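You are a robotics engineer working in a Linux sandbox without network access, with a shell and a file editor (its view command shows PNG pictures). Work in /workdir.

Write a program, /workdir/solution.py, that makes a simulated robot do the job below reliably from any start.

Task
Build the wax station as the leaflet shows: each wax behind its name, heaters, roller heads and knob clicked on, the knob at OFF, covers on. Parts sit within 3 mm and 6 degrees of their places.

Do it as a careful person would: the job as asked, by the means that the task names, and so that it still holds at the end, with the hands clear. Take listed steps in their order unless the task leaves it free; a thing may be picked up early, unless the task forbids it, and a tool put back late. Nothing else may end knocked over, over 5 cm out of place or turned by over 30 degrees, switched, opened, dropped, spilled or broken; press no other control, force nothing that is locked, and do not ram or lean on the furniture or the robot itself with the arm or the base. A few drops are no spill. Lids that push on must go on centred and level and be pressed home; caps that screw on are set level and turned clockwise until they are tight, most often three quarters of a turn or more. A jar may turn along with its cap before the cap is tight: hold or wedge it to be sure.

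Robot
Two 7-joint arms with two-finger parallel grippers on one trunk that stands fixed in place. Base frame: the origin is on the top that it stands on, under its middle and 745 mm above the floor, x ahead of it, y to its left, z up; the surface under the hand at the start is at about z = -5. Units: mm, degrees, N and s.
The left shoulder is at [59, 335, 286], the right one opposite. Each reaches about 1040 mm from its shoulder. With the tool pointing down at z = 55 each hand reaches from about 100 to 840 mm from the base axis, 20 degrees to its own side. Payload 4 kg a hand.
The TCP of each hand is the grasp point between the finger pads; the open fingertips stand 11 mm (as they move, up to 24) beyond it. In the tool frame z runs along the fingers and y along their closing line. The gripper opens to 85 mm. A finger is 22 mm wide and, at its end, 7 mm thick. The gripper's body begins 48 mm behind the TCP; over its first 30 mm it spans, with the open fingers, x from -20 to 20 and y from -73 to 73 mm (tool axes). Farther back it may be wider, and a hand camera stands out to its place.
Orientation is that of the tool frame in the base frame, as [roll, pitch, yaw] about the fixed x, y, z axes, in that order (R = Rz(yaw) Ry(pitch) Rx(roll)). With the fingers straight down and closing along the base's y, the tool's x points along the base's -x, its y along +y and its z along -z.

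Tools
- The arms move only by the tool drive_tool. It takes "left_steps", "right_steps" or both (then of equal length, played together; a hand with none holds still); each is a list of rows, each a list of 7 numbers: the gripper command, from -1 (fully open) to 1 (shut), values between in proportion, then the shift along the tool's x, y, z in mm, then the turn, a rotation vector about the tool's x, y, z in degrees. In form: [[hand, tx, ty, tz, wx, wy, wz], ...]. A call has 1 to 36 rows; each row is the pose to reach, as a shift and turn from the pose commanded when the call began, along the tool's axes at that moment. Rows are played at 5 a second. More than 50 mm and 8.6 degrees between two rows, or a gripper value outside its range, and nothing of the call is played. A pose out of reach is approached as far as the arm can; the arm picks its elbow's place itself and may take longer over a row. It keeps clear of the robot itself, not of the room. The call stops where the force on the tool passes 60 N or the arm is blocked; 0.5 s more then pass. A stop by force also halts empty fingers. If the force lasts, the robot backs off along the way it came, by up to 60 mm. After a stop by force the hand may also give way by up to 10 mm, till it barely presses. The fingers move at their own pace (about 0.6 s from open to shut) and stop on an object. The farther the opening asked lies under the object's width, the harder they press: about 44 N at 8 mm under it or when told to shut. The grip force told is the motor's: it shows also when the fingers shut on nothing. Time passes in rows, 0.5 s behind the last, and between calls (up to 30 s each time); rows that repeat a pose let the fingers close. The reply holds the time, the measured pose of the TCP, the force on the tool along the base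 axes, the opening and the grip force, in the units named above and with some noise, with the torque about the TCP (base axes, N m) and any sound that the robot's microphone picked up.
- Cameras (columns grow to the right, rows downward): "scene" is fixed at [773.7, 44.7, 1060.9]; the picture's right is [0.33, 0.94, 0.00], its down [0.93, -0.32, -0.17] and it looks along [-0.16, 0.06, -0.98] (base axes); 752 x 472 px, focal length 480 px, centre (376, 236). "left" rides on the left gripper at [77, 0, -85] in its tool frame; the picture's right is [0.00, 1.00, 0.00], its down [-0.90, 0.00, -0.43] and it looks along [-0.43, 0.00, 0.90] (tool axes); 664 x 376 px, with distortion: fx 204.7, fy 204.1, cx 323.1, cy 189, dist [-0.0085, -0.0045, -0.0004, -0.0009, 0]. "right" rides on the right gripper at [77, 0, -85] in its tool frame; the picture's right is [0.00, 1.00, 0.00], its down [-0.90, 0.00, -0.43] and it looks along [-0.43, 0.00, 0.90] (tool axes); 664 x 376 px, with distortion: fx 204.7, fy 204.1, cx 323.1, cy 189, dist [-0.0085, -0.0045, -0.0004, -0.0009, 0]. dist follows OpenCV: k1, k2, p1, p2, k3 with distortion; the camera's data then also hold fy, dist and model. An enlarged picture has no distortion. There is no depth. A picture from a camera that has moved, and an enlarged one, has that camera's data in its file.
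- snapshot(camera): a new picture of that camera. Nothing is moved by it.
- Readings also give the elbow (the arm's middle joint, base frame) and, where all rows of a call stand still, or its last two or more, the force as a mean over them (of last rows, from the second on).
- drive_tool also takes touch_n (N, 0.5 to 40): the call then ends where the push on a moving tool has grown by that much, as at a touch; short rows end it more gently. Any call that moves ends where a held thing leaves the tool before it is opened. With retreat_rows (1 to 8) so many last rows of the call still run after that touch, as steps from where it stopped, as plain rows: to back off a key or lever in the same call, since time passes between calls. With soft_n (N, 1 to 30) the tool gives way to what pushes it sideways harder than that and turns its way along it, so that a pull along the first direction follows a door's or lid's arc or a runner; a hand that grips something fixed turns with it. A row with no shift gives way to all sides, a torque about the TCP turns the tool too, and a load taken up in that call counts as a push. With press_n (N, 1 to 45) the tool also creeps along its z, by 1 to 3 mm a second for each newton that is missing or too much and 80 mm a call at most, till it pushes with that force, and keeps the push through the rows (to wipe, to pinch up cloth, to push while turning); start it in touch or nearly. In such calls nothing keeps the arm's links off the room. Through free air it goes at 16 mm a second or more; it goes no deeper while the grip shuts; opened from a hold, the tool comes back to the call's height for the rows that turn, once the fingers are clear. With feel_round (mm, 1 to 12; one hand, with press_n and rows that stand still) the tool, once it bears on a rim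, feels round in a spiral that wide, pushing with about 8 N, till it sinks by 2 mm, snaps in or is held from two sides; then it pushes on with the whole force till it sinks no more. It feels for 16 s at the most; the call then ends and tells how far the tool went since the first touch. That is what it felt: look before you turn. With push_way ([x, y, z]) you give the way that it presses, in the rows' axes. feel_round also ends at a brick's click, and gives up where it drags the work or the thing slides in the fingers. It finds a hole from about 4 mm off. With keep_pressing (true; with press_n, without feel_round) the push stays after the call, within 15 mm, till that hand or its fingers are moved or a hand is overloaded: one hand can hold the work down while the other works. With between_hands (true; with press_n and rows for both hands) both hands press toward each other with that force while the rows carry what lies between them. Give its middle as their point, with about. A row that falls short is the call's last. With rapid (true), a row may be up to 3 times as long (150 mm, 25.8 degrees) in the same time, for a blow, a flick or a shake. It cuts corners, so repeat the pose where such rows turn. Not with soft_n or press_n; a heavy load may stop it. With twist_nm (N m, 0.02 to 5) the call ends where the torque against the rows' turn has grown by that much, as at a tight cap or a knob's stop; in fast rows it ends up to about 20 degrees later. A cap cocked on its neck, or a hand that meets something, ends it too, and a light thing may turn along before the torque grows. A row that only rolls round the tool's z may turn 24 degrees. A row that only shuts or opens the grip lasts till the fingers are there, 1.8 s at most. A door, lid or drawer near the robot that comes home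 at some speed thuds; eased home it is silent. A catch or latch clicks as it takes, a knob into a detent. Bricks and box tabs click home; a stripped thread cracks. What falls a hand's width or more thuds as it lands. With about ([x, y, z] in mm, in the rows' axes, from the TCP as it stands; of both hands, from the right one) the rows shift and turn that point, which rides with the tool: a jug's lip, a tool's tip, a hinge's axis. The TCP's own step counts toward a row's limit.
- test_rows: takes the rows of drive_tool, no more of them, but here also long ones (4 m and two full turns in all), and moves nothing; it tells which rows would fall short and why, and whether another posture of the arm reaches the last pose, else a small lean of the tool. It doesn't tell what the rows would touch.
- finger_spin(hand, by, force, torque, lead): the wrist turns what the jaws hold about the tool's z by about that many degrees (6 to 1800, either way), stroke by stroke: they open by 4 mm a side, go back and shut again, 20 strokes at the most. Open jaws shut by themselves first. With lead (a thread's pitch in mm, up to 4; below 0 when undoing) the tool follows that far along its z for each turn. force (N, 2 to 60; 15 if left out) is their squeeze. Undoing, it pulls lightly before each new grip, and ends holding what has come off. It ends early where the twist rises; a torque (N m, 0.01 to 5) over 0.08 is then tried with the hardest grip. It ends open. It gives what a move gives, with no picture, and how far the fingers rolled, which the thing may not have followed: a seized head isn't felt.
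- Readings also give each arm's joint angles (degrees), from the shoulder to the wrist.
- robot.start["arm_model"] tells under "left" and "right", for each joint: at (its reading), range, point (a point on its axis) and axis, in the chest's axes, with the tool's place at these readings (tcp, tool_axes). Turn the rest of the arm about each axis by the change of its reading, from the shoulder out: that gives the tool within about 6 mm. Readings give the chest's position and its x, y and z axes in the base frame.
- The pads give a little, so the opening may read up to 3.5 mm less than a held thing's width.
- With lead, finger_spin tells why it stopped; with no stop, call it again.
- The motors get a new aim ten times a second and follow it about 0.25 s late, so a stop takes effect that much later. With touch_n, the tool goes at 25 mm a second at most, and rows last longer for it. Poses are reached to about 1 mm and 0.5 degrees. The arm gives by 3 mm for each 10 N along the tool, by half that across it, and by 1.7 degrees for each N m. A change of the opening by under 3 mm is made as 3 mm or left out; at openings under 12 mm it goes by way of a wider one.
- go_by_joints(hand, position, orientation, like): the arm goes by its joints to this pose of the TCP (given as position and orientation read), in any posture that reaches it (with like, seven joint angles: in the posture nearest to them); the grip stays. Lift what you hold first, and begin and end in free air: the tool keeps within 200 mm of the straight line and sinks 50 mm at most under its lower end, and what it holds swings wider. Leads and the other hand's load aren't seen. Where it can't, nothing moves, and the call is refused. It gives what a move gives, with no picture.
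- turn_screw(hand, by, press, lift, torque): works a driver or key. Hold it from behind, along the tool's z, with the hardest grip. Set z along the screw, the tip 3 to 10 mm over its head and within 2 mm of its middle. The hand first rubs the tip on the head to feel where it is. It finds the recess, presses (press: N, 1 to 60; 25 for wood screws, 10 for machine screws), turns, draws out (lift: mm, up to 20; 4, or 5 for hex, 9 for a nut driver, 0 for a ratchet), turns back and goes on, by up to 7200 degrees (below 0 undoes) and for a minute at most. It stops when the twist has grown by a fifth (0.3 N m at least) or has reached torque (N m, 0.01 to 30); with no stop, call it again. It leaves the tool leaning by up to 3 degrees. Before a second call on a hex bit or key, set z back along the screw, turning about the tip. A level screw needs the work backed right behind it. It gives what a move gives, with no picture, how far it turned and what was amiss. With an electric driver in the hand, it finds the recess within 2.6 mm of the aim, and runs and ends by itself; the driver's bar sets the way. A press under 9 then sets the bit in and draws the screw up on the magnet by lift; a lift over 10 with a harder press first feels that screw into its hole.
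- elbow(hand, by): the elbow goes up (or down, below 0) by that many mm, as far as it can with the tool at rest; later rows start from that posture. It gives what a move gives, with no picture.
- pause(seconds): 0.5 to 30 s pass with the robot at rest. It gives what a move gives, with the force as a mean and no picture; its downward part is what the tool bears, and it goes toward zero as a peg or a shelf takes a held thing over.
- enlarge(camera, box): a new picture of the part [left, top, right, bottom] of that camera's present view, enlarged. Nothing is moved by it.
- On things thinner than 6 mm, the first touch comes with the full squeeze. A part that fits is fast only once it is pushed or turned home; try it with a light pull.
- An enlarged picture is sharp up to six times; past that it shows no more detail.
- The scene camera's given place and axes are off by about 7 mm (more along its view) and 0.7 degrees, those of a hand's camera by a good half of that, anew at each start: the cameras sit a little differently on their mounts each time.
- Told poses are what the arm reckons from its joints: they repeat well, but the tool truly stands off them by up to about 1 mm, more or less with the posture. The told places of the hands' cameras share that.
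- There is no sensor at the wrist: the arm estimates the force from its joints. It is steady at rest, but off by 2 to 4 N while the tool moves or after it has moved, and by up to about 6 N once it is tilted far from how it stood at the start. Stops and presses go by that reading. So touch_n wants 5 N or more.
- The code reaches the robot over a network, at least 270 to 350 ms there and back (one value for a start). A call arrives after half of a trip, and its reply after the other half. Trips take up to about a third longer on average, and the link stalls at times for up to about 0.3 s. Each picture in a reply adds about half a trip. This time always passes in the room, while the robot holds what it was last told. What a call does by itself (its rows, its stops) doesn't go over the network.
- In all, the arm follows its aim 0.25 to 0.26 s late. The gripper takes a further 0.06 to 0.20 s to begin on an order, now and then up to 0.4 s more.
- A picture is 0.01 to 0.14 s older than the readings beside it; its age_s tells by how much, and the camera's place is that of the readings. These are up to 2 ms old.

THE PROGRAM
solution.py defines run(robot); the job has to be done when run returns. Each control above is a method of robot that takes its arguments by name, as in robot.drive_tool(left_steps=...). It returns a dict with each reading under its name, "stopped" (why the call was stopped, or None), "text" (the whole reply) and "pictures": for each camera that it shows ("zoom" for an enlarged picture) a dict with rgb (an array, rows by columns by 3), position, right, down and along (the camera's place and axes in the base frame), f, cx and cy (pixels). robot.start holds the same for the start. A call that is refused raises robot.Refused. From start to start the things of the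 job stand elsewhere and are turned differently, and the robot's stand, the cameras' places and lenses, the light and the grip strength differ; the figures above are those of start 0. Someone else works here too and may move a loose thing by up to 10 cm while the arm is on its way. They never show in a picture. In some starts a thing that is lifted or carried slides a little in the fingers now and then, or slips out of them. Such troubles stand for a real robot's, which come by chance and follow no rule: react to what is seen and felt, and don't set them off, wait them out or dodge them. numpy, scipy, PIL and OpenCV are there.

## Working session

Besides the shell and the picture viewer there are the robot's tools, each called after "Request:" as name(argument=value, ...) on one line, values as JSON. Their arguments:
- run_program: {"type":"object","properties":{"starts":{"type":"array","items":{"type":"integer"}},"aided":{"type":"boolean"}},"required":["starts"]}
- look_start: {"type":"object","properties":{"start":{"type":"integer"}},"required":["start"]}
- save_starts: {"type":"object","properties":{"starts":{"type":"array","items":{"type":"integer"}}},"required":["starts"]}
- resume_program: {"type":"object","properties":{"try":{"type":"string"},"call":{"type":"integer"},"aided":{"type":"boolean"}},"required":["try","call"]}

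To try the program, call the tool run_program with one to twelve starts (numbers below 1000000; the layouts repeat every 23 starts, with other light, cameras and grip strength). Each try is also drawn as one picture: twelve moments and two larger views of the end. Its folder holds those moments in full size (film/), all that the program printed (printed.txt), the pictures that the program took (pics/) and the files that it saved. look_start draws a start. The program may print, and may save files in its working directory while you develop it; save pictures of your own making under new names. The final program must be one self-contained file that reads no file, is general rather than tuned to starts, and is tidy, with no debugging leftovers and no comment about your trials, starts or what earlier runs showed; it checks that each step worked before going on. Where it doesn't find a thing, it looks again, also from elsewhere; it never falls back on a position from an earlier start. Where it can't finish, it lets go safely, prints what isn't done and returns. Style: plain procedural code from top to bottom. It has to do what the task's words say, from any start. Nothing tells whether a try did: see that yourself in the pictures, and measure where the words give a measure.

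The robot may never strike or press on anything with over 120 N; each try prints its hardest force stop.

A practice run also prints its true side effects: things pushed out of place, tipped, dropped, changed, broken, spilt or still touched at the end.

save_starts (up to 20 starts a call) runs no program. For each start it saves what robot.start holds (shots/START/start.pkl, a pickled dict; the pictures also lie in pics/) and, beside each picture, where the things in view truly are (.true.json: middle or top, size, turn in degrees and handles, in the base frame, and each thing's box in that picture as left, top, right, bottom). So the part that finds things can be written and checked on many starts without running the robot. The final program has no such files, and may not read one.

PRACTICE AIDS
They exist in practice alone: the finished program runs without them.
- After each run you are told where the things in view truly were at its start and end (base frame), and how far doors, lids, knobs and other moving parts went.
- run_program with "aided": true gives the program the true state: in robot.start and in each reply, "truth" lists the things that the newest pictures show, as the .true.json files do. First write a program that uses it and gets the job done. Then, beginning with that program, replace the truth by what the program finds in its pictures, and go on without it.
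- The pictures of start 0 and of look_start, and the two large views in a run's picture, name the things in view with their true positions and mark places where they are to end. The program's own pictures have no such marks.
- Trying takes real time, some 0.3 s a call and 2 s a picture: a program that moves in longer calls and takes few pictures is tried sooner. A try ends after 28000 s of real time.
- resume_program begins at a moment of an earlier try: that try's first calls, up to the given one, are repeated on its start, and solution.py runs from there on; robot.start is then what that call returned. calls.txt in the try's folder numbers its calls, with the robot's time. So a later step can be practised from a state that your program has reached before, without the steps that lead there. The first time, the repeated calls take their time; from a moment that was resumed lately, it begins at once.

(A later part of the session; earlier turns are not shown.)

```bash
cd /workdir && cat src/00_head.py src/10_geometry.py src/20_shapes.py src/30_models.py src/40_fit.py
```

```text
"""Builds the roll-on wax station in the leaflet's order: knob, heaters, waxes, roller heads, covers."""

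import functools
import itertools

import cv2
import numpy as np
from numpy.linalg import inv, norm
from scipy.linalg import block_diag
from scipy.optimize import least_squares
from scipy.spatial import ConvexHull
from scipy.spatial.transform import Rotation


# ----------------------------------------------------------------------------------------------
# Geometry. A pose is a 4 x 4 matrix. A box is the pose of its middle with its half sizes in the
# unused last row, so that many boxes fit in one array.
# ----------------------------------------------------------------------------------------------

X, Y, Z = np.eye(3)
NO_BOXES = np.zeros((0, 4, 4))


def shift(x, y=None, z=None):
    pose = np.eye(4)
    pose[:3, 3] = x if y is None else (x, y, z)
    return pose


def turn(vector):
    pose = np.eye(4)
    pose[:3, :3] = cv2.Rodrigues(np.radians(np.asarray(vector, float)))[0]
    return pose


def turn_of(pose):
    return Rotation.from_matrix(pose[:3, :3]).as_rotvec(degrees=True)


def carry(pose, points):
    return np.asarray(points, float) @ pose[:3, :3].T + pose[:3, 3]


def nudged(pose, step):
    """The pose after a shift and a turn along its own axes."""
    return pose @ shift(step[:3]) @ turn(step[3:6])


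def step_between(first, second):
    change = inv(first) @ second
    return np.r_[change[:3, 3], turn_of(change)]


def wrapped(angle):
    return (angle + 180) % 360 - 180


def heading(vector):
    return np.degrees(np.arctan2(vector[1], vector[0]))


def angle_between(first, second):
    return np.degrees(np.arccos(np.clip(first @ second, -1, 1)))


def box(low, high, pose=np.eye(4)):
    result = pose @ shift((np.array(low, float) + high) / 2)
    result[3, :3] = np.abs(np.array(high, float) - low) / 2
    return result[None]


def placed(pose, boxes, grow=0.0):
    result = boxes.copy()
    result[:, :3] = pose[:3, :3] @ boxes[:, :3]
    result[:, :3, 3] += pose[:3, 3]
    result[:, 3, :3] += grow
    return result


def joined(boxes):
    return np.concatenate([NO_BOXES, *boxes])


def gaps(first, second):
    """For each box of the second set, its least gap to the first set (negative: overlap)."""
    apart = second[None, :, :3, 3] - first[:, None, :3, 3]
    result = norm(apart, axis=2) - norm(first[:, 3, :3], axis=1)[:, None] - norm(second[:, 3, :3], axis=1)
    i, j = np.nonzero(result < 30)
    a, b = first[i, :3, :3], second[j, :3, :3]
    own_a, own_b = a.transpose(0, 2, 1), b.transpose(0, 2, 1)
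    axes = np.concatenate([own_a, own_b, np.cross(own_a[:, :, None], own_b[:, None]).reshape(-1, 9, 3)], 1)
    length = norm(axes, axis=2)
    gap = (np.abs(axes @ apart[i, j][:, :, None]) - np.abs(axes @ a) @ first[i, 3, :3][:, :, None]
           - np.abs(axes @ b) @ second[j, 3, :3][:, :, None])[:, :, 0]
    result[i, j] = np.where(length > 0.01, gap / np.maximum(length, 0.01), -np.inf).max(1, initial=-np.inf)
    return result.min(0, initial=np.inf)


def least_gap(first, second):
    return gaps(first, second).min(initial=np.inf)


def ray_spans(origins, ways, boxes):
    """Where, in lengths of its way, each ray enters and leaves each box."""
    own_axes, half = boxes[:, :3, :3].transpose(0, 2, 1), boxes[:, 3, :3, None]
    start, way = own_axes @ (origins.T - boxes[:, :3, 3:]), own_axes @ ways.T + 1e-9
    middle, reach = -start / way, half / np.abs(way)
    return (middle - reach).max(1), (middle + reach).min(1)


def behind_boxes(points, eye, boxes):
    """Which of the points the boxes hide from the eye."""
    if len(points) == 0:
        return np.zeros(0, bool)
    middle = points.mean(0)
    sight = (middle - eye) / norm(middle - eye)
    aside = norm(np.cross(boxes[:, :3, 3] - eye, sight), axis=1) - norm(boxes[:, 3, :3], axis=1)
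    boxes = boxes[aside < norm(points - middle, axis=1).max()]
    if len(boxes) == 0:
        return np.zeros(len(points), bool)
    enter, leave = ray_spans(eye[None], points - eye, boxes)
    return ((enter < leave) & (enter < 1) & (enter > 0)).any(0)


def corners(boxes):
    signs = np.array(list(itertools.product((-1, 1), repeat=3)))
    offsets = (signs * boxes[:, None, 3, :3]) @ boxes[:, :3, :3].transpose(0, 2, 1)
    return (boxes[:, None, :3, 3] + offsets).reshape(-1, 3)


def level_under(points, boxes):
    """For each point, the height of the highest box under or over it."""
    enter, leave = ray_spans(points * (1, 1, 0), Z[None], boxes)
    return np.where(enter < leave, leave, -np.inf).max(0, initial=-np.inf)


def swing_onto(first, second):
    """The least turn, as a rotation vector, that takes one direction onto another."""
    axis = np.cross(first, second)
    return (axis / norm(axis) if norm(axis) > 1e-9 else X) * angle_between(first, second)


def levelled(pose, level):
    """The pose, turned so that its z is that of the level."""
    return pose @ turn(swing_onto(Z, level[:3, 2] @ pose[:3, :3]))


# ----------------------------------------------------------------------------------------------
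# Shapes: convex solids and printed marks, turned into points along their edges.
# ----------------------------------------------------------------------------------------------

def ring(length, width, radius, z, x=0.0, y=0.0, steps=3):
    """The corners of a level rectangle with rounded corners."""
    points = []
    for quarter, (sx, sy) in enumerate(((1, 1), (-1, 1), (-1, -1), (1, -1))):
        for a in (quarter + np.linspace(0, 1, steps + 1 if radius else 1)) * np.pi / 2:
            points.append((x + sx * (length / 2 - radius) + radius * np.cos(a),
                           y + sy * (width / 2 - radius) + radius * np.sin(a), z))
    return np.array(points)


def disc(diameter, z, x=0.0, y=0.0, steps=6):
    return ring(diameter, diameter, diameter / 2, z, x, y, steps)


def block(length, width, radius, bottom, top, foot=0.0, shoulder=0.0, x=0.0, y=0.0):
    """Rings of a block whose lower and upper edges are rounded by foot and shoulder."""
    rings = []
    for a in np.radians([0, 30, 60, 90]):
        for r, z in ((foot, bottom + foot * (1 - np.cos(a))), (shoulder, top - shoulder * (1 - np.cos(a)))):
            inset = r * (1 - np.sin(a))
            rings.append(ring(length - 2 * inset, width - 2 * inset, radius - inset, z, x, y))
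    return rings


def on_both_faces(length, height, z, thickness):
    flat = ring(length, height, 0, 0)
    return [(np.c_[flat[:, 0], flat[:, 2] + side * thickness / 2, flat[:, 1] + z], side * Y) for side in (1, -1)]


def make_shape(solids, marks=(), screens=(), weights=(1, 1)):
    """Solids are stacks of rings; marks are outlines with their face's normal; screens only hide.

    The weights tell how clearly each solid's edges stand out.
    """
    edges = []
    hulls = [np.unique(ConvexHull(np.vstack(s)).equations.round(4), axis=0) for s in (*solids, *screens)]
    for rings, weight in zip(solids, weights):
        points = np.unique(np.vstack(rings).round(6), axis=0)
        hull = ConvexHull(points)
        for face, neighbours in enumerate(hull.neighbors):
            for corner, other in enumerate(neighbours):
                one, two = hull.equations[face, :3], hull.equations[other, :3]
                if face < other and one @ two < 0.9999:
                    start, end = points[np.delete(hull.simplices[face], corner)]
                    edges.append((start, end, one, two, 0.35 * (one @ two < 0.8), weight))
    for outline, normal in marks:
        for start, end in zip(outline, np.roll(outline, 1, 0)):
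            if norm(end - start) > 0.01:
                edges.append((start, end, normal, normal, 1.0, 1.0))
    return dict(edges=[np.array(column) for column in zip(*edges)], hulls=hulls, samples={})


def edge_samples(shape, spacing):
    if spacing not in shape["samples"]:
        start, end, one, two, sharp, weight = shape["edges"]
        length = norm(end - start, axis=1)
        count = np.ceil(length / spacing).astype(int)
        i = np.repeat(np.arange(len(count)), count)
        along = np.concatenate([(np.arange(n) + 0.5) / n for n in count])[:, None]
        shape["samples"][spacing] = (start[i] + along * (end - start)[i], ((end - start) / length[:, None])[i],
                                     one[i], two[i], sharp[i], (weight * length / count)[i])
    return shape["samples"][spacing]


def edges_seen(shape, eye, spacing):
    """Points, directions and lengths of the edge pieces that show from the eye; mere creases count less."""
    points, ways, one, two, sharp, length = edge_samples(shape, spacing)
    sight = (eye - points) / norm(eye - points, axis=1)[:, None]
    facing = np.sort([(one * sight).sum(1), (two * sight).sum(1)], axis=0)
    outline = (facing[0] <= 0) & (facing[1] > 0)
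    weight = np.where(outline, 1.0, sharp * (facing[0] > 0) * (facing[1] > 0.2))
    keep = np.nonzero(weight)[0]
    for hull in shape["hulls"] if len(shape["hulls"]) > 1 else []:
        rate = sight[keep] @ hull[:, :3].T + 1e-9
        reach = -(points[keep] @ hull[:, :3].T + hull[:, 3] + 0.1) / rate
        enter, leave = np.where(rate < 0, reach, 0).max(1, initial=0), np.where(rate > 0, reach, np.inf).min(1)
        keep = keep[(enter >= leave) | (enter == 0)]
    return points[keep], ways[keep], (length * weight)[keep]


# ----------------------------------------------------------------------------------------------
# The kit. A part's frame is at the middle of its foot, x along its length, z up. The dock's frame
# is on its plate amid the four pockets, x toward the knob, y toward the word OFF.
# ----------------------------------------------------------------------------------------------

WAXES = ("honey", "rose", "aloe", "azure")
POCKETS = (-114.0, -38.0, 38.0, 114.0)
SHAFT = (166.0, -8.0)
LABEL_Y = -39.0
DOCK_HEIGHT = 20.0
MAT_HEIGHT = 8.0
SIZES = dict(knob=(30, 30, 20), heater=(64, 38, 85), wax=(50, 24, 113), head=(49, 23, 23), cover=(58, 32, 62))
COLOURS = dict(honey=(38, 12, 0.55), rose=(350, 16, 0.22), aloe=(102, 25, 0.3), azure=(215, 25, 0.25),
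               purple=(331, 26, 0.12), teal=(178, 16, 0.3))  # hue, its range, least saturation
DOCK_COLOUR = np.array([148, 100, 121])
LEAFLET_LEAN = turn([-29.3, 0, 0])

ROLLER = [np.c_[np.full(13, x), r * np.cos(np.linspace(0, np.pi, 13)), 18 + r * np.sin(np.linspace(0, np.pi, 13))]
          for x, r in ((-21.3, 4), (-20.3, 5), (20.3, 5), (21.3, 4))]
SHAPES = dict(
    dock=make_shape(
        [block(360, 90, 4, -18, 0, 4, 4, 18, -10)],
        [(ring(65, 39, 0, 12, x), Z) for x in POCKETS]
        + [(ring(56, 18, 0, 0.4, x, LABEL_Y), Z) for x in POCKETS]
        + [(disc(4, 0.3, x + side, 0, 3), Z) for x in POCKETS for side in (-8, 8)]
        + [(ring(4.1, 2.1, 0, 10, *SHAFT), Z)],
        [block(74, 48, 0, -1, 12, x=x) for x in POCKETS]),
    knob=make_shape([[disc(30, 0), disc(30, 3.8), disc(26, 6)],
                     [disc(26, 6), disc(24.3, 18.4), disc(23.6, 19.4), disc(22.4, 19.9), disc(21, 20)]],
                    [(ring(2, 9.3, 0, 20.3, 0, 5.6), Z)]),
    heater=make_shape([block(64, 38, 6, 0, 85, 2.2, 1.4)],
                      [(ring(51.1, 25.1, 0, 85), Z)] + on_both_faces(40, 6, 63, 38.4) + on_both_faces(6, 6, 27, 38.4)),
    wax=make_shape([block(50, 24, 4, 0, 105, 3), block(34, 13, 2, 105, 113, 0, 1.8)],
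                   on_both_faces(38, 22, 90, 24.6) + on_both_faces(38, 26, 44, 24.6)),
    head=make_shape([[ring(49, 23, 4, 0), ring(49, 23, 4, 12), ring(47.2, 16, 3.2, 17)], ROLLER],
                    [(ring(34, 13, 0, 0), -Z)], weights=(1, 0.4)),
    cover=make_shape([[ring(58.2, 31.7, 4, z) for z in (-0.5, 60.5)]],
                     [(ring(58.2, 31.7, 4, 60.5), Z), (ring(53, 27, 0, -0.5), -Z)]),
    mat=make_shape([block(778, 278, 0, 0, MAT_HEIGHT)]),
    tray=make_shape([[ring(200, 274, 18, 0), ring(226, 296, 18, 102)]]),
    leaflet=make_shape([[carry(LEAFLET_LEAN, ring(420, 1, 0, z)) for z in (0, 299)]]))
BOXES = dict(
    dock=joined([box((-162, -55, -DOCK_HEIGHT), (198, 35, 0)), box((-3, -2, 0), (3, 2, 10), shift(*SHAFT, 0))]
                + [box((-151, side * 19.5, 0), (151, side * 23.5, 12)) for side in (1, -1)]
                + [box((x + side * 32.5, -20, 0), (x + side * 37, 20, 12)) for x in POCKETS for side in (1, -1)]),
    knob=joined([box((-14.5, -6, 0), (14.5, 6, 20), turn([0, 0, yaw])) for yaw in (0, 45, 90, 135)]),
    heater=box((-32, -19, 0), (32, 19, 85)),
    wax=joined([box((-25, -12, 0), (25, 12, 105)), box((-17, -6.5, 105), (17, 6.5, 113))]),
    head=joined([box((-24.5, -11.5, 0), (24.5, 11.5, 15)), box((-23, -7, 15), (23, 7, 23))]),
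    cover=box((-29, -16, 0), (29, 16, 62)),
    mat=box((-390, -140, -20), (390, 140, MAT_HEIGHT)),
    tray=joined([box((-108, -148, 0), (108, 148, 35)), box((-113, -153, 35), (113, 153, 70)),
                 box((-118, -158, 70), (118, 158, 106)), box((-85, -110, 0), (85, 110, 135))]),
    leaflet=joined([box((-214, -4, 0), (214, 12, 303), LEAFLET_LEAN), box((-214, 30, 0), (214, 175, 30)),
                    box((-190, 100, 0), (190, 175, 170))]))


# ----------------------------------------------------------------------------------------------
# Pictures, and fitting a shape's edges to them.
# ----------------------------------------------------------------------------------------------

def told_camera(picture):
    pose = shift(picture["position"])
    axes = np.array([picture["right"], picture["down"], picture["along"]]).T
    pose[:3, :3] = Rotation.from_matrix(axes).as_matrix()
    return pose


def make_view(picture, correction, tint, blockers):
    """A picture with its camera and its colour gradients. Blockers are the robot's own parts in it."""
    rgb = np.ascontiguousarray(picture["rgb"])
    smooth = cv2.GaussianBlur(rgb.astype(np.float32), (0, 0), 0.8)
    return dict(rgb=rgb, told=told_camera(picture), pose=told_camera(picture) @ correction, tint=tint,
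                f=picture["f"], centre=np.array([picture["cx"], picture["cy"]]) - 0.5, blockers=blockers,
                gx=cv2.Sobel(smooth, cv2.CV_32F, 1, 0, scale=0.125),
                gy=cv2.Sobel(smooth, cv2.CV_32F, 0, 1, scale=0.125))


def project(view, points):
    local = (points - view["pose"][:3, 3]) @ view["pose"][:3, :3]
    depth = np.maximum(local[..., 2], 1.0)
    return local[..., :2] / depth[..., None] * view["f"] + view["centre"], depth


def on_level(view, pixels, z):
    """Where the rays of these pixels meet the level z."""
    flat = (np.asarray(pixels, float) - view["centre"]) / view["f"]
    rays = flat @ view["pose"][:3, :2].T + view["pose"][:3, 2]
    eye = view["pose"][:3, 3]
    return eye + rays * ((z - eye[2]) / np.minimum(rays[..., 2], -1e-3))[..., None]


def in_picture(view, pixels, border=2):
    rows, columns = view["rgb"].shape[:2]
    return ((pixels > border) & (pixels < np.array([columns, rows]) - 1 - border)).all(-1)


def sampled(image, pixels):
    """The image's values at a two-dimensional array of pixel places."""
    return cv2.remap(image, pixels.astype(np.float32), None, cv2.INTER_LINEAR)


def outline_in(view, shape, pose, blockers):
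    """The visible edge pieces: own points, pixels, pixel normals, pixels per mm, seen lengths."""
    eye = view["pose"][:3, 3]
    spacing = float(2 ** np.clip(np.round(np.log2(5 * norm(pose[:3, 3] - eye) / view["f"])), 0, 2))
    own, ways, length = edges_seen(shape, carry(inv(pose), eye), spacing)
    points = carry(pose, own)
    pixels, depth = project(view, points)
    along = project(view, carry(pose, own + ways))[0] - pixels
    seen, scale = norm(along, axis=1) + 1e-9, view["f"] / depth
    keep = in_picture(view, pixels) & (seen > 0.15 * scale)
    keep[keep] = ~behind_boxes(points[keep], eye, joined([blockers, view["blockers"]]))
    normals = along[:, ::-1] * (1, -1) / seen[:, None]
    return own[keep], pixels[keep], normals[keep], scale[keep], (length * np.minimum(seen / scale, 1))[keep]


def match_edges(view, shape, pose, reach, blockers):
    """Looks up to reach mm to both sides of each edge piece for the picture's edge."""
    own, pixels, normals, scale, length = outline_in(view, shape, pose, blockers)
    if len(own) < 4:
        return None
    window = np.maximum(reach * scale, 2.0)
    offsets = np.arange(-np.ceil(min(window.max(), 60)) - 1, np.ceil(min(window.max(), 60)) + 1.5)
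    places = pixels[:, None] + normals[:, None] * offsets[:, None]
    gx, gy = sampled(view["gx"], places), sampled(view["gy"], places)
    nx, ny = normals[:, 0, None, None], normals[:, 1, None, None]
    across, along = norm(gx * nx + gy * ny, axis=2), norm(gy * nx - gx * ny, axis=2)
    middle, before, after = across[:, 1:-1], across[:, :-2], across[:, 2:]
    strength = np.maximum(middle - 2 * along[:, 1:-1] - 0.7, 0) * (middle >= before) * (middle > after)
    merit = strength / (strength + 8) * np.exp(-(offsets[1:-1] / window[:, None]) ** 2)
    best = np.arange(len(own)), merit.argmax(1)
    bend = np.minimum(before[best] + after[best] - 2 * middle[best], -1e-6)
    found = offsets[1:-1][best[1]] + np.clip((before[best] - after[best]) / (2 * bend), -0.5, 0.5)
    return dict(own=own, normals=normals, goal=pixels + normals * found[:, None], scale=scale, length=length,
                sure=strength[best] / (strength[best] + 3))


def edge_misses(view, match, pose):
    """How far, in mm, each matched edge lies from where the pose puts it."""
    return ((match["goal"] - project(view, carry(pose, match["own"]))[0]) * match["normals"]).sum(1) / match["scale"]


def fit(views, shape, guess, spread, reach, blockers=NO_BOXES, axes=None, slack=0.4, start=None):
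    """Moves the shape till its edges lie on those in the views.

    Spread tells how far the guess may be off, along and about the given axes (mm, degrees);
    slack is how far each camera may be off. Gives the pose and the share of edges found.
    """
    pose = guess if start is None else start
    own_axes = np.kron(np.eye(2), (np.eye(3) if axes is None else axes[:3, :3].T) @ guess[:3, :3])
    prior = own_axes.T @ np.diag(1 / np.square(np.array(spread, float))) @ own_axes
    drift = np.zeros((len(views), 3))
    matches = []
    for window in np.r_[np.geomspace(reach, 0.5, max(2, int(np.log(reach / 0.5) / 0.4) + 1)), 0.5]:
        matches = [match_edges(v, shape, shift(d) @ pose, window, blockers) for v, d in zip(views, drift)]
        for width in (0.6, 0.4, 0.3):
            matrix = block_diag(prior, np.eye(drift.size) / slack ** 2)
            pull = -matrix @ np.r_[step_between(guess, pose), drift.ravel()]
            for k, (view, match) in enumerate(zip(views, matches)):
                if match is None:
                    continue
                here = shift(drift[k]) @ pose
                miss = edge_misses(view, match, here)
                flat = (match["goal"] - view["centre"]) / view["f"]
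                push = np.c_[match["normals"], -(match["normals"] * flat).sum(1)] @ view["pose"][:3, :3].T
                slope = np.zeros((len(miss), len(pull)))
                slope[:, :3] = push @ pose[:3, :3]
                slope[:, 3:6] = np.radians(np.cross(match["own"], slope[:, :3]))
                slope[:, 6 + 3 * k:9 + 3 * k] = push
                tolerance = width * np.maximum(window, 2 / match["scale"])
                weight = (match["sure"] * match["length"] / 10 / (0.01 + (0.4 / match["scale"]) ** 2)
                          / (1 + (miss / tolerance) ** 2) ** 2)
                matrix += slope.T @ (slope * weight[:, None])
                pull += slope.T @ (miss * weight)
            step = np.linalg.solve(matrix, pull)
            pose, drift = nudged(pose, step), drift + step[6:].reshape(-1, 3)
    found = total = 0.0
    for view, match, d in zip(views, matches, drift):
        if match is not None:
            close = np.abs(edge_misses(view, match, shift(d) @ pose)) < np.maximum(0.4, 1.0 / match["scale"])
            found += (match["length"] * close * np.minimum(2 * match["sure"], 1)).sum()
            total += match["length"].sum()
    return pose, found / max(total, 40)


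def looks_the_same(first, later, shape, pose):
    """Whether a camera's later view shows the shape's crosswise edges just where its first view did."""
    _, pixels, normals, scale, _ = outline_in(first, shape, pose, NO_BOXES)
    crosswise = np.abs(normals[:, 1]) > 0.7
    places = (pixels[:, None] + np.outer(scale, np.linspace(-2, 2, 13))[..., None] * (0, 1))[crosswise]
    if len(places) < 4:
        return False
    profiles = []
    for view in (first, later):
        same_places = (places - first["centre"]) * view["f"] / first["f"] + view["centre"]
        strength = np.sqrt(norm(sampled(view["gy"], same_places), axis=2))
        profiles.append((strength - strength.mean(1, keepdims=True)).ravel())
    return profiles[0] @ profiles[1] > 0.32 * norm(profiles[0]) * norm(profiles[1])


def edge_distances(view):
    """For twelve edge directions, each pixel's distance to such an edge, in quarter pixels."""
    if "distances" not in view:
        gx, gy = view["gx"], view["gy"]
        edge = cv2.Canny((gx * 16).astype(np.int16), (gy * 16).astype(np.int16), 30, 55, L2gradient=True) > 0
        double = np.degrees(np.arctan2(2 * (gx * gy).sum(2), (gx * gx - gy * gy).sum(2)))
        maps = [cv2.distanceTransform(np.uint8(~(edge & (np.abs(wrapped(double - 30 * k)) < 32))), cv2.DIST_L2, 3)
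                for k in range(12)]
        view["distances"] = np.uint8(np.minimum(maps, 63) * 4)
    return view["distances"]


def edge_scores(views, shape, pose, moves, blur, blockers=NO_BOXES, least=40):
    """For each move of the pose, the share of the shape's edges within about blur mm of a seen edge."""
    found, total = np.zeros(len(moves)), 0.0
    for view in views:
        own, _, normals, scale, length = outline_in(view, shape, pose, blockers)
        every = slice(None, None, len(own) // 150 + 1)
        own, normals, scale, length = own[every], normals[every], scale[every], length[every] * every.step
        distances = edge_distances(view)
        direction = np.round(np.degrees(np.arctan2(normals[:, 1], normals[:, 0])) / 15).astype(int) % 12
        pixels = np.round(project(view, carry(pose, own) + moves[:, None])[0]).astype(int)
        pixels = np.clip(pixels, 0, np.array(distances.shape[:0:-1]) - 1)
        distance = distances[direction, pixels[..., 1], pixels[..., 0]] / (4 * np.maximum(blur * scale, 1.5))
        found += (1 / (1 + distance * distance)) @ length
        total += length.sum()
    return found / max(total, least)


def grid(reach, step):
    marks = [np.arange(-(r // s), r // s + 1) * s for r, s in zip(reach, step)]
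    return np.array(list(itertools.product(*marks)), float)


def search(views, shape, guess, reach, swing, step, blockers=NO_BOXES, axes=None):
    """The best pose within reach (mm) and swing (degrees of yaw) of the guess, and its score.

    They count along the given axes, or else along the guess's own.
    """
    axes = guess if axes is None else axes
    moves = grid(reach, (step, step, 2 * step)) @ axes[:3, :3].T
    notch = np.degrees(step / norm(carry(inv(axes) @ guess, shape["edges"][0])[:, :2], axis=1).max())
    best = guess, -1.0
    for yaw in grid([swing], [notch])[:, 0]:
        pose = axes @ turn(yaw * Z) @ inv(axes) @ guess
        scores = edge_scores(views, shape, pose, moves, 0.7 * step, blockers)
        if scores.max() > best[1]:
            best = shift(moves[scores.argmax()]) @ pose, scores.max()
    return best


def colour_distances(view, colour):
    """Each pixel's distance to the nearest pixel of that colour."""
    if colour not in view:
        smooth = cv2.GaussianBlur(np.float32(view["rgb"] / view["tint"] / 255), (0, 0), 1.0)
        hue, saturation, value = cv2.split(cv2.cvtColor(smooth, cv2.COLOR_RGB2HSV))
        if colour == "white":
            mask = (saturation < 0.2) & (value > 0.3) & (smooth[..., 1] ** 2 < 1.17 * smooth[..., 0] * smooth[..., 2])
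        else:
            middle, reach, least = COLOURS[colour]
            mask = (np.abs(wrapped(hue - middle)) < reach) & (saturation > least) & (value > 0.12)
        elsewhere = cv2.medianBlur(np.uint8(~mask), 3)
        view[colour] = np.uint8(cv2.distanceTransform(elsewhere, cv2.DIST_L2, 3).clip(0, 255))
    return view[colour]


def colour_votes(views, colour, points, within, blockers=None, beyond=1.0):
    """For each point, how many views show that colour within so many mm of it, and how many show the point.

    A view abstains where a blocker lies on its ray, up to beyond times the point's distance.
    """
    votes, voters = np.zeros(len(points)), np.zeros(len(points))
    for view in views:
        pixels, depth = project(view, points)
        seen = np.nonzero(in_picture(view, pixels))[0]
        if blockers is not None:
            eye = view["pose"][:3, 3]
            seen = seen[~behind_boxes(eye + beyond * (points[seen] - eye), eye, joined([blockers, view["blockers"]]))]
        columns, rows = np.round(pixels[seen]).astype(int).T
        votes[seen] += colour_distances(view, colour)[rows, columns] <= within * view["f"] / depth[seen]
        voters[seen] += 1
    return votes, voters


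def best_views(views, point, count, blockers):
    """The views that show the point's surroundings large, free, and from different sides."""
    probes = point + np.r_[[(0, 0, 0)], ring(44, 44, 0, 12)]
    merits, sights, chosen = [], [], []
    for view in views:
        eye = view["pose"][:3, 3]
        pixels, depth = project(view, probes)
        free = in_picture(view, pixels) & ~behind_boxes(probes, eye, joined([blockers, view["blockers"]]))
        merits.append(free.mean() ** 2 * min(view["f"] / depth[0], 1.5))
        sights.append((point - eye) / norm(point - eye))
    merits = np.array(merits)
    while len(chosen) < count and merits.max(initial=0) > 0.02:
        best = merits.argmax()
        chosen.append(views[best])
        merits *= np.clip(norm(np.array(sights) - sights[best], axis=1) / 0.4, 0.3, 1)
        merits[best] = 0
    return chosen
```

```bash
cd /workdir && cat src/50_body.py src/60_robot.py src/65_paths.py src/70_room.py
```

```text
# ----------------------------------------------------------------------------------------------
# The robot's body: where its links are, and what it can reach.
# ----------------------------------------------------------------------------------------------

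HANDS = ("left", "right")
CAMERAS = ("scene", *HANDS)
OTHER = dict(left="right", right="left")
SHOULDERS = dict(left=np.array([60.0, 330.0, 286.0]), right=np.array([60.0, -330.0, 286.0]))
UPPER_ARM, FOREARM, WRIST_TO_TCP = 420.8, 314.3, 309.5
FINGERS_DOWN = np.diag([-1.0, 1.0, -1.0, 1.0])
CAMERA_MOUNT = shift(77, 0, -85) @ turn([0, -25.5, 0]) @ turn([0, 0, 90])
TRUNK = joined([box((-50, -50, 0), (50, 50, 1100))]
               + [box((-58, -58, -300), (58, 58, 60), shift(shoulder)) for shoulder in SHOULDERS.values()])


def tool_at(position, yaw, lean=(0, 0, 0)):
    return shift(position) @ turn(lean) @ turn([0, 0, yaw]) @ FINGERS_DOWN


def lean_and_yaw(hand, tool):
    """The tool's lean from straight down, and its yaw counted so that the last joint never wraps."""
    lean = swing_onto(-Z, tool[:3, 2])
    inward = heading(carry(tool, -WRIST_TO_TCP * Z) - SHOULDERS[hand]) + 180
    return lean, inward + wrapped(heading((turn(-lean) @ tool @ FINGERS_DOWN)[:3, 0]) - inward)


def fingertip(width):
    """How far the fingertips stand beyond the TCP at this opening."""
    return np.sqrt(57.5 ** 2 - (width / 2 - 5.6) ** 2) - 33


def bar(start, end, half_x, half_y, overhang=0.0, side=X):
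    """A box along the line from start to end."""
    pose = shift(start)
    length = norm(np.subtract(end, start))
    pose[:3, 2] = np.subtract(end, start) / length
    pose[:3, 1] = np.cross(pose[:3, 2], side) / norm(np.cross(pose[:3, 2], side))
    pose[:3, 0] = np.cross(pose[:3, 1], pose[:3, 2])
    return box((-half_x, -half_y, -overhang), (half_x, half_y, length + overhang), pose)


@functools.lru_cache(None)
def hand_boxes(width):
    """The hand in the tool frame; the two pads come first."""
    y, tip = width / 2, fingertip(width)
    knuckle = tip - 44.5
    boxes = [box((-11, s * y, tip - 37.5), (11, s * (y + 7.5), tip)) for s in (1, -1)]
    for s in (1, -1):
        boxes += [box((-9, s * (y + 5), knuckle), (9, s * (y + 14), tip - 3)),
                  box((-13.5, s * (y + 2), knuckle - 12), (13.5, s * (y + 31), knuckle + 3)),
                  bar((0, s * (y + 7.6), knuckle), (0, s * 13.2, -77.5), 19.5, 5.5, 5.5),
                  bar((0, s * (y + 25.6), knuckle - 6.5), (0, s * 62, -104 + 1.6 * tip), 13.5, 7, 6)]
    boxes += [box((-20, -68, -92), (20, 68, -63)), box((-20, -28, -92), (20, 28, -52)),
              box((-38, -26, -150), (38, 26, -90)), box((-26, -44, -150), (26, 44, -72)),
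              box((30, -24, -135), (101, 24, -74)), box((-60, -21, -128), (-30, 21, -82)),
              box((-46, -30, -350), (46, 30, -150)), box((-30, -46, -350), (30, 46, -150)),
              box((30, -48, -200), (85, 48, -145))]
    return joined(boxes)


def arm_boxes(shoulder, elbow, wrist):
    across = np.cross(elbow - shoulder, wrist - elbow)
    return joined([bar(shoulder, elbow, 52, 44, 40, across), bar(elbow, wrist, 52, 42, 40, across)])


def robot_boxes(reading, hand):
    tool = tool_pose(reading, hand)
    return joined([placed(tool, hand_boxes(round(reading[hand + "_width"]))),
                   arm_boxes(SHOULDERS[hand], np.array(reading[hand + "_elbow"]), carry(tool, -WRIST_TO_TCP * Z))])


def tool_pose(reading, hand):
    pose = shift(reading[hand + "_position"])
    pose[:3, :3] = Rotation.from_euler("xyz", reading[hand + "_orientation"], degrees=True).as_matrix()
    return pose


def posture(hand, tool):
    """With the elbow up: the degrees left to the nearest joint limit or singular posture, the links, the joints."""
    shoulder, wrist = SHOULDERS[hand], tool[:3, 3] - WRIST_TO_TCP * tool[:3, 2]
    span = norm(wrist - shoulder)
    if not 260 < span < 730 or norm((wrist - shoulder)[:2]) < 150:
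        return -1.0, None, None
    out = (wrist - shoulder) / span
    up = (Z - out * out[2]) / norm(Z - out * out[2])
    along = (UPPER_ARM ** 2 - FOREARM ** 2 + span ** 2) / (2 * span)
    elbow = shoulder + along * out + np.sqrt(UPPER_ARM ** 2 - along ** 2) * up
    fore, across = (wrist - elbow) / FOREARM, np.array([out[1], -out[0], 0]) / norm(out[:2])
    local = np.array([np.cross(across, fore), across, fore]) @ tool[:3, :3]
    roll = heading(-local[:, 2])
    bend = np.degrees(np.arccos(np.clip(local[2, 2], -1, 1)))
    twist = wrapped(heading((local[0, 0] + local[1, 1], local[1, 0] - local[0, 1])) - roll)
    crook = angle_between((elbow - shoulder) / UPPER_ARM, fore)
    spare = min(125 - abs(roll), bend - 12, 115 - bend, 170 - abs(twist), crook - 14, 145 - crook,
                165 - abs(heading(out)))
    side, stoop = np.sign(shoulder[1]), 90 - np.degrees(np.arcsin(out[2]) + np.arccos(along / UPPER_ARM))
    joints = np.array([-side * heading(out), stoop, 0, crook, side * roll, bend, side * twist])
    return spare, (shoulder, elbow, wrist), joints


# ----------------------------------------------------------------------------------------------
# Driving the robot. A step that goes wrong raises RuntimeError; the main loop then recovers.
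# ----------------------------------------------------------------------------------------------

ROW_MM, ROW_DEGREES = 34.0, 7.0
ROWS_PER_CALL, DEGREES_PER_CALL = 36, 135
GIVE_PER_NEWTON = np.array([0.0, 0.0, 0.38])
FULL_OPENING = 85.0


def call(job, control, **arguments):
    try:
        reply = getattr(job["robot"], control)(**arguments)
    except job["robot"].Refused as refusal:
        raise RuntimeError(f"{control} was refused: {refusal}") from refusal
    if "left_position" in reply:
        job["reading"] = reply
    job["clicks"] += any(sound in str(reply.get("heard")) for sound in ("snap", "click"))
    return reply


def tool_of(job, hand):
    return tool_pose(job["reading"], hand)


def force_on(job, hand):
    return np.array(job["reading"][hand + "_wrist_force"])


def opening_of(job, hand):
    return job["reading"][hand + "_width"]


def note_aim(job, hand, asked):
    """Rows count from the commanded pose, which is not told: it is reckoned along, and reset when far off."""
    force = force_on(job, hand)
    felt = shift(-force * GIVE_PER_NEWTON * (norm(force) > 8)) @ tool_of(job, hand)
    miss = step_between(asked, felt)
    job["aim"][hand] = nudged(asked, miss * (0.25 if norm(miss[:3]) < 1.5 and norm(miss[3:]) < 0.8 else 1))


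def drive(job, hand, poses, **options):
    """Plays the poses as rows. Tells whether a touch ended them."""
    grip = float(1 - 2 * job["opening"][hand] / FULL_OPENING)
    swing = sum(norm(step_between(a, b)[3:]) for a, b in zip(poses, poses[1:]))
    for chunk in np.array_split(np.array(poses), np.ceil(max(len(poses) / ROWS_PER_CALL, swing / DEGREES_PER_CALL))):
        rows = [[grip, *step_between(job["aim"][hand], pose).round(3).tolist()] for pose in chunk]
        stopped = call(job, "drive_tool", **{hand + "_steps": rows}, **options)["stopped"]
        note_aim(job, hand, chunk[-1])
        held = job["held"][hand]
        if held and ("left the tool" in str(stopped) or opening_of(job, hand) < 8):
            held["part"].update(state="lost", pose=tool_of(job, hand) @ held["in_tool"])
            job["held"][hand] = None
            raise RuntimeError(f"the {held['part']['name']} slipped out of the fingers")
        if "left the tool" in str(stopped):
            return False
        if stopped and not options:
            raise RuntimeError(stopped)
        if stopped:
            return True
    return False


def rows_along(poses, pace=1.0):
    """Evenly spaced poses along a chain of poses, with shorter steps at both ends."""
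    steps = np.array([step_between(a, b) for a, b in zip(poses, poses[1:])])
    cost = np.maximum(norm(steps[:, :3], axis=1) / ROW_MM, norm(steps[:, 3:], axis=1) / ROW_DEGREES) / pace + 1e-6
    strides = np.ones(int(np.ceil(cost.sum() + (cost.sum() > 0.4))))
    strides[[0, -1]] = 0.5
    marks = np.interp(strides.cumsum() / strides.sum() * cost.sum(), np.r_[0, cost.cumsum()], np.arange(len(poses)))
    whole = np.minimum(marks.astype(int), len(steps) - 1)
    return [nudged(poses[k], steps[k] * (mark - k)) for k, mark in zip(whole, marks)]


def glide(job, hand, goal, pace=0.5, **options):
    return drive(job, hand, rows_along([job["aim"][hand], goal], pace), **options)


def feel_along(job, hand, poses, force=7.0):
    """Goes slowly through the poses. Tells whether it met something first."""
    return drive(job, hand, rows_along([job["aim"][hand], *poses], 0.13), touch_n=force)


def set_opening(job, hand, width):
    width = float(np.clip(width, 0, FULL_OPENING))
    if width != job["opening"][hand]:
        job["opening"][hand] = width
        drive(job, hand, [job["aim"][hand]] * 2)


def raise_elbow(job, hand):
    """Rows let the elbow drift aside. It is brought back on top in steps so short that the tool hardly sways."""
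    tool = job["aim"][hand]
    orientation = Rotation.from_matrix(tool[:3, :3]).as_euler("xyz", degrees=True)
    for _ in range(8):
        joints, wanted = np.array(job["reading"][hand + "_joint angles"]), posture(hand, tool)[2]
        if wanted is None or abs(joints[2]) < 18:
            return
        like = joints + (wanted - joints) * min(1, 30 / abs(joints[2]))
        try:
            call(job, "go_by_joints", hand=hand, position=tool[:3, 3].tolist(), orientation=orientation.tolist(),
                 like=like.tolist())
        except RuntimeError:
            return
        note_aim(job, hand, tool)


def look(job, camera, point, radius):
    """An enlarged view of the ball of that radius round the point."""
    whole = job["cameras"][camera]
    pose = told_camera(whole) if camera == "scene" else tool_of(job, camera) @ CAMERA_MOUNT
    local = carry(inv(pose @ job["correction"][camera]), point)
    size = np.array(whole["rgb"].shape[1::-1])
    half = size / size[1] * np.clip(whole["f"] * radius / max(local[2], 30), size[1] / 12, size[1] * 0.45)
    middle = np.clip(local[:2] / max(local[2], 30) * whole["f"] + (whole["cx"], whole["cy"]), half, size - half)
    reply = call(job, "enlarge", camera=camera, box=np.r_[middle - half, middle + half].astype(int).tolist())
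    body = joined([robot_boxes(job["reading"], hand) for hand in HANDS])
    return make_view(reply["pictures"]["zoom"], job["correction"][camera], job["tint"][camera],
                     body[gaps(box((-1, -1, -1), (1, 1, 1), pose), body) > 2])


# ----------------------------------------------------------------------------------------------
# Ways through free air.
# ----------------------------------------------------------------------------------------------

RESTS = dict(left=tool_at((300, 600, 330), 130), right=tool_at((300, -600, 330), -130))
TRAVEL_GAP, NARROW_GAP, SLIDING_ROOM = 14.0, 4.0, 10.0
CLOSE_STANCES = ((-60, 5, 26, 300), (-20, 32, 0, 300), (20, -12, 0, 300), (60, 5, -26, 300))
CLEAR_SIGHT = carry(turn([0, -10, 0]), Z)


def part_boxes(part, pose=None):
    return placed(part["pose"] if pose is None else pose, BOXES[part["kind"]])


def things(job, *left_out):
    """The boxes of the dock and of the parts that stand or lie about."""
    return joined([part_boxes(part) for part in job["parts"]
                   if part["state"] in ("loose", "set") and not any(part is other for other in left_out)])


def obstacles(job, hand, *left_out):
    other = OTHER[hand]
    return joined([things(job, *left_out), *job["room"].values(), job["unseen"], TRUNK,
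                   placed(RESTS[other], hand_boxes(FULL_OPENING)), arm_boxes(*posture(other, RESTS[other])[1])])


def moving_boxes(job, hand):
    held = job["held"][hand]
    if held:
        return joined([hand_boxes(round(opening_of(job, hand))), part_boxes(held["part"], held["in_tool"])])
    return joined([hand_boxes(round(width)) for width in {round(opening_of(job, hand)), round(job["opening"][hand])}])


def taut(heights):
    """The heights of a string drawn tight over these."""
    result = np.array(heights, float)
    for i, j in itertools.combinations(range(len(heights)), 2):
        result[i:j + 1] = np.maximum(result[i:j + 1], np.linspace(heights[i], heights[j], j - i + 1))
    return result


def crossing(hand, start, goal, bulge, moving, fixed, gap):
    """Poses from over the start to over the goal that clear the fixed boxes, or None if out of reach.

    Tall things that an end lies close to may be passed as closely.
    """
    at_ends = np.minimum(gaps(placed(start, moving), fixed), gaps(placed(goal, moving), fixed))
    tall = corners(fixed)[:, 2].reshape(-1, 8).max(1) > 280
    margins = np.where(tall, np.minimum(at_ends - 1, gap), gap)
    ends = np.array([np.r_[pose[:3, 3], np.hstack(lean_and_yaw(hand, pose))] for pose in (start, goal)])
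    change = ends[1] - ends[0]
    count = int(max((norm(change[:2]) + norm(bulge)) / 16, norm(change[3:]) / 8)) + 2
    poses = []
    for t in np.linspace(0, 1, count):
        mix = ends[0] + t * change
        pose = tool_at(mix[:3] + bulge * np.sin(np.pi * t), mix[6], mix[3:6])
        while pose[2, 3] < 480 and (lack := (margins - gaps(placed(pose, moving), fixed)).max()) > 0:
            pose[2, 3] += max(lack, 5)
        poses.append(pose)
    poses = np.array(poses)
    poses[:, 2, 3] = taut(poses[:, 2, 3])
    if poses[:, 2, 3].max() < 480 and all(posture(hand, pose)[0] > 0 for pose in poses[1:]):
        return list(poses)
    return None


def route(job, hand, goal, gap=TRAVEL_GAP):
    """Poses from over the hand to over the goal; straight if that is in reach and low enough, else in a bow.

    A part is not carried out past the table's edge if there is another way.
    """
    start, moving = job["aim"][hand], moving_boxes(job, hand)
    fixed = placed(np.eye(4), obstacles(job, hand), SLIDING_ROOM if job["held"][hand] else 0)
    out = ((start[:3, 3] + goal[:3, 3]) / 2 - SHOULDERS[hand]) * (1, 1, 0)
    best, least = None, np.inf
    for bow, way in [(0, 0), *itertools.product((50, 100, 170), (0, 180, 90, -90))]:
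        if bow >= least:
            break
        poses = crossing(hand, start, goal, carry(turn(way * Z), bow * out / norm(out)), moving, fixed, gap)
        if poses:
            places = np.array(poses)[:, :3, 3]
            cost = bow + places[:, 2].max() - places[[0, -1], 2].max()
            if job["held"][hand]:
                cost += 10 * max(0, -140 - carry(inv(job["table"]), places)[:, 1].min())
            if cost < least:
                best, least = poses, cost
    if best is None and gap <= NARROW_GAP:
        raise RuntimeError(f"the {hand} hand finds no free way")
    return best or route(job, hand, goal, NARROW_GAP)


def is_at(job, hand, goal, within=4.0):
    return norm(step_between(goal, tool_of(job, hand)) * (1, 1, 1, 2, 2, 2)) < within


def go_to(job, hand, goal):
    """Goes up, across and down."""
    pace = 0.8 if job["held"][hand] else 1.0
    for _ in range(3):
        poses = route(job, hand, goal)
        bearings = [heading(carry(pose, -WRIST_TO_TCP * Z) - SHOULDERS[hand]) for pose in poses]
        rows = rows_along([job["aim"][hand], poses[0]], pace)
        for stretch in np.array_split(poses, 1 + np.ptp(bearings) // 60):
            drive(job, hand, rows + rows_along([rows[-1], *stretch], pace))
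            raise_elbow(job, hand)
            rows = [job["aim"][hand]]
        if not is_at(job, hand, goal, 2):
            glide(job, hand, goal, pace)
        if is_at(job, hand, goal):
            return
    raise RuntimeError(f"the {hand} hand did not get where it was sent")


def rest(job, hand):
    if not is_at(job, hand, RESTS[hand], 20):
        go_to(job, hand, RESTS[hand])


def clear_the_view(job):
    """Lifts both hands, turns their last joints away from their limits, and sends them to rest."""
    for hand in HANDS:
        model, tool = job["robot"].start["arm_model"][hand], job["aim"][hand]
        raised = shift(0, 0, max(0, RESTS[hand][2, 3] - tool[2, 3])) @ tool
        unwind = -0.5 * model["at"][6] * np.array(model["axis"][6]) @ tool[:3, :3]
        drive(job, hand, rows_along([tool, raised, raised @ turn(unwind)]))
        raise_elbow(job, hand)
        rest(job, hand)


def travel(job, hand, goal):
    """One hand works at a time: the other makes way first."""
    rest(job, OTHER[hand])
    go_to(job, hand, goal)


def nearer_hand(point):
    return min(HANDS, key=lambda hand: abs(norm((point - SHOULDERS[hand])[:2]) - 380))


def viewpoint(job, hand, point, spin, outward, sideways, distance):
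    """A free tool pose whose camera looks at the point; the angles count from the line shoulder to point."""
    bearing = heading(point - SHOULDERS[hand])
    moving, fixed = moving_boxes(job, hand), obstacles(job, hand)
    for more_lean, farther in sorted(itertools.product(range(-40, 60, 8), (0, 50, 100, 150, -60)),
                                     key=lambda change: abs(change[0]) + abs(change[1]) / 6):
        lean = carry(turn([0, 0, bearing]), (sideways, -outward - more_lean, 0))
        tool = tool_at((0, 0, 0), bearing + 180 + spin, lean)
        tool[:3, 3] = point - carry(tool, CAMERA_MOUNT[:3, 3] + CLEAR_SIGHT * (distance + farther))
        if posture(hand, tool)[0] > 12 and tool[2, 3] < 420 and least_gap(placed(tool, moving), fixed) > TRAVEL_GAP:
            return tool
    return None


def look_round(job, hand, point, radius, stances):
    """Views of the point from each stance that the hand can take."""
    views = []
    job["opening"][hand] = FULL_OPENING
    tools = [tool for stance in stances if (tool := viewpoint(job, hand, point, *stance)) is not None]
    if tools and norm(turn_of(inv(job["aim"][hand]) @ tools[-1])) < norm(turn_of(inv(job["aim"][hand]) @ tools[0])):
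        tools.reverse()
    for tool in tools:
        travel(job, hand, tool)
        views.append(look(job, hand, point, radius))
    return views


# ----------------------------------------------------------------------------------------------
# Finding the dock, truing the cameras on it, and finding what stands round it.
# ----------------------------------------------------------------------------------------------

TRUING_STANCES = ((-95, 0, 0, 270), (-50, 10, 22, 380), (0, 32, 0, 290), (50, 10, -22, 380), (95, 0, 0, 270))


def find_dock(view):
    """The dock in an overview, sought round each blue patch that may be one of its labels."""
    _, _, sizes, middles = cv2.connectedComponentsWithStats(np.uint8(colour_distances(view, "azure") < 2))
    seeds = on_level(view, middles[1:][sizes[1:, cv2.CC_STAT_AREA] > 30], DOCK_HEIGHT)
    best = None, 0.0
    for seed, yaw in itertools.product(seeds[norm(seeds, axis=1) < 1000], range(0, 360, 3)):
        pose = shift(seed) @ turn([0, 0, yaw]) @ shift(0, -LABEL_Y, 0)
        moves = (grid((4, 4, 0), (4, 4, 1)) + np.outer(POCKETS, X)[:, None]).reshape(-1, 3) @ pose[:3, :3].T
        scores = edge_scores([view], SHAPES["dock"], pose, moves, 3, least=1200)
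        if scores.max() > best[1]:
            best = shift(moves[scores.argmax()]) @ pose, scores.max()
    return best


def read_labels(dock, views):
    """The waxes' names from pocket to pocket, as the colours of the dock's labels tell them."""
    def votes(wax, x):
        return colour_votes(views, wax, carry(dock["pose"], ring(48, 12, 4, 0.4, x, LABEL_Y)), 1)[0].sum()

    return max(itertools.permutations(WAXES), key=lambda order: sum(map(votes, order, POCKETS)))


def tint_of(views, dock, correction):
    """The colour cast of a camera, as the dock's bare plate shows it."""
    points = carry(dock["pose"], list(itertools.product(range(-150, 150, 10), (-52, 31), [0])))
    colours = []
    for view in views:
        pixels = project(dict(view, pose=view["told"] @ correction), points)[0]
        colours.extend(sampled(view["rgb"], pixels[None])[0][in_picture(view, pixels)] / DOCK_COLOUR + 0.01)
    tints = np.array(colours) / np.mean(colours, axis=1, keepdims=True)
    return np.median(np.r_[tints[np.ptp(tints, axis=1) < 0.3], np.ones((1, 3))], axis=0)


def true_camera(job, camera, views, doubt):
    """Reckons from its views of the dock how the camera really sits and tints, and where the dock is.

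    Doubt is how far off, in mm, the dock's known place may be. Tells whether the views sufficed.
    """
    dock, shape, seen = job["dock"], SHAPES["dock"], []
    for view in views:
        guess = search([view], shape, dock["pose"], (36, 36, 24), 3, 4)[0]
        guess = search([view], shape, guess, (5, 5, 9), 1.5, 1.5)[0]
        pose, share = fit([view], shape, guess, (4, 4, 6, 0.7, 0.7, 1), 2, slack=0.01)
        if share > 0.55:
            match = match_edges(view, shape, pose, 0.6, NO_BOXES)
            trusted = (np.abs(edge_misses(view, match, pose)) < 0.5) & (match["own"][:, 2] > 0)
            seen.append((view, match, np.sqrt(match["sure"] * match["length"] * trusted / 10) / 0.1))
    if len(seen) < (1 if camera == "scene" else 3):
        return False
    mount = (8, 8, 16, 0.7, 0.7, 0.7) if camera == "scene" else (4, 4, 7, 0.4, 0.4, 0.4)
    place = np.minimum(doubt * np.repeat((1, 0.1), 3), (20, 20, 20, 0.3, 0.3, 3))
    spreads = np.r_[place, mount, np.tile(np.repeat((0.25, 0.05), 3), len(seen))]

    def misses(steps):
        pose, rows = nudged(dock["pose"], steps[:6]), [steps / spreads]
        for (view, match, weight), jitter in zip(seen, steps[12:].reshape(-1, 6)):
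            moved = dict(view, pose=nudged(nudged(view["told"], steps[6:12]), jitter))
            rows.append(edge_misses(moved, match, pose) * weight)
        return np.concatenate(rows)

    steps = least_squares(misses, np.zeros(len(spreads)), x_scale=spreads).x
    dock["pose"] = nudged(dock["pose"], steps[:6])
    job["correction"][camera] = nudged(np.eye(4), steps[6:12])
    job["tint"][camera] = tint_of([view for view, _, _ in seen], dock, job["correction"][camera])
    for view in views:
        view.update(pose=view["told"] @ job["correction"][camera], tint=job["tint"][camera])
    return True


def cloth_boxes(views, table):
    """The teal cloth as a mound of columns that rise from its outline."""
    cells = grid((800, 320, 0), (20, 20, 1))
    votes, voters = colour_votes(views, "teal", carry(table, cells + 10 * Z), 2)
    covered = np.uint8((votes > 0.7 * voters).reshape(81, 33))
    heights = np.minimum(24 * (cv2.distanceTransform(covered, cv2.DIST_L2, 3).ravel() - 1.5), 60)
    return joined([box(cell - (10, 10, 0), cell + (10, 10, height), table)
                   for cell, height in zip(cells, heights) if height > 0])


def map_room(job, views):
    """Places the table, the mat, the leaflet, the towel tray and the cloth."""
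    ground = job["dock"]["pose"] @ shift(0, 0, -DOCK_HEIGHT - MAT_HEIGHT)
    table = job["table"] = search(views, SHAPES["mat"], ground, (130, 110, 0), 6, 6)[0]
    job["room"].update(table=box((-900, -400, -60), (900, 700, 0), table), mat=placed(table, BOXES["mat"]),
                       cloth=cloth_boxes(views, table))
    for name, side, reach in (("leaflet", (0, 250, 0), (240, 110, 0)), ("tray", (-590, 0, 0), (100, 90, 0))):
        near = best_views(views, carry(table, np.add(side, 60 * Z)), 3, NO_BOXES) + views[:1]
        pose = search(near, SHAPES[name], table @ shift(side), reach, 20, 10)[0]
        job["room"][name] = placed(search(near, SHAPES[name], pose, (12, 12, 0), 3, 3)[0], BOXES[name])
```

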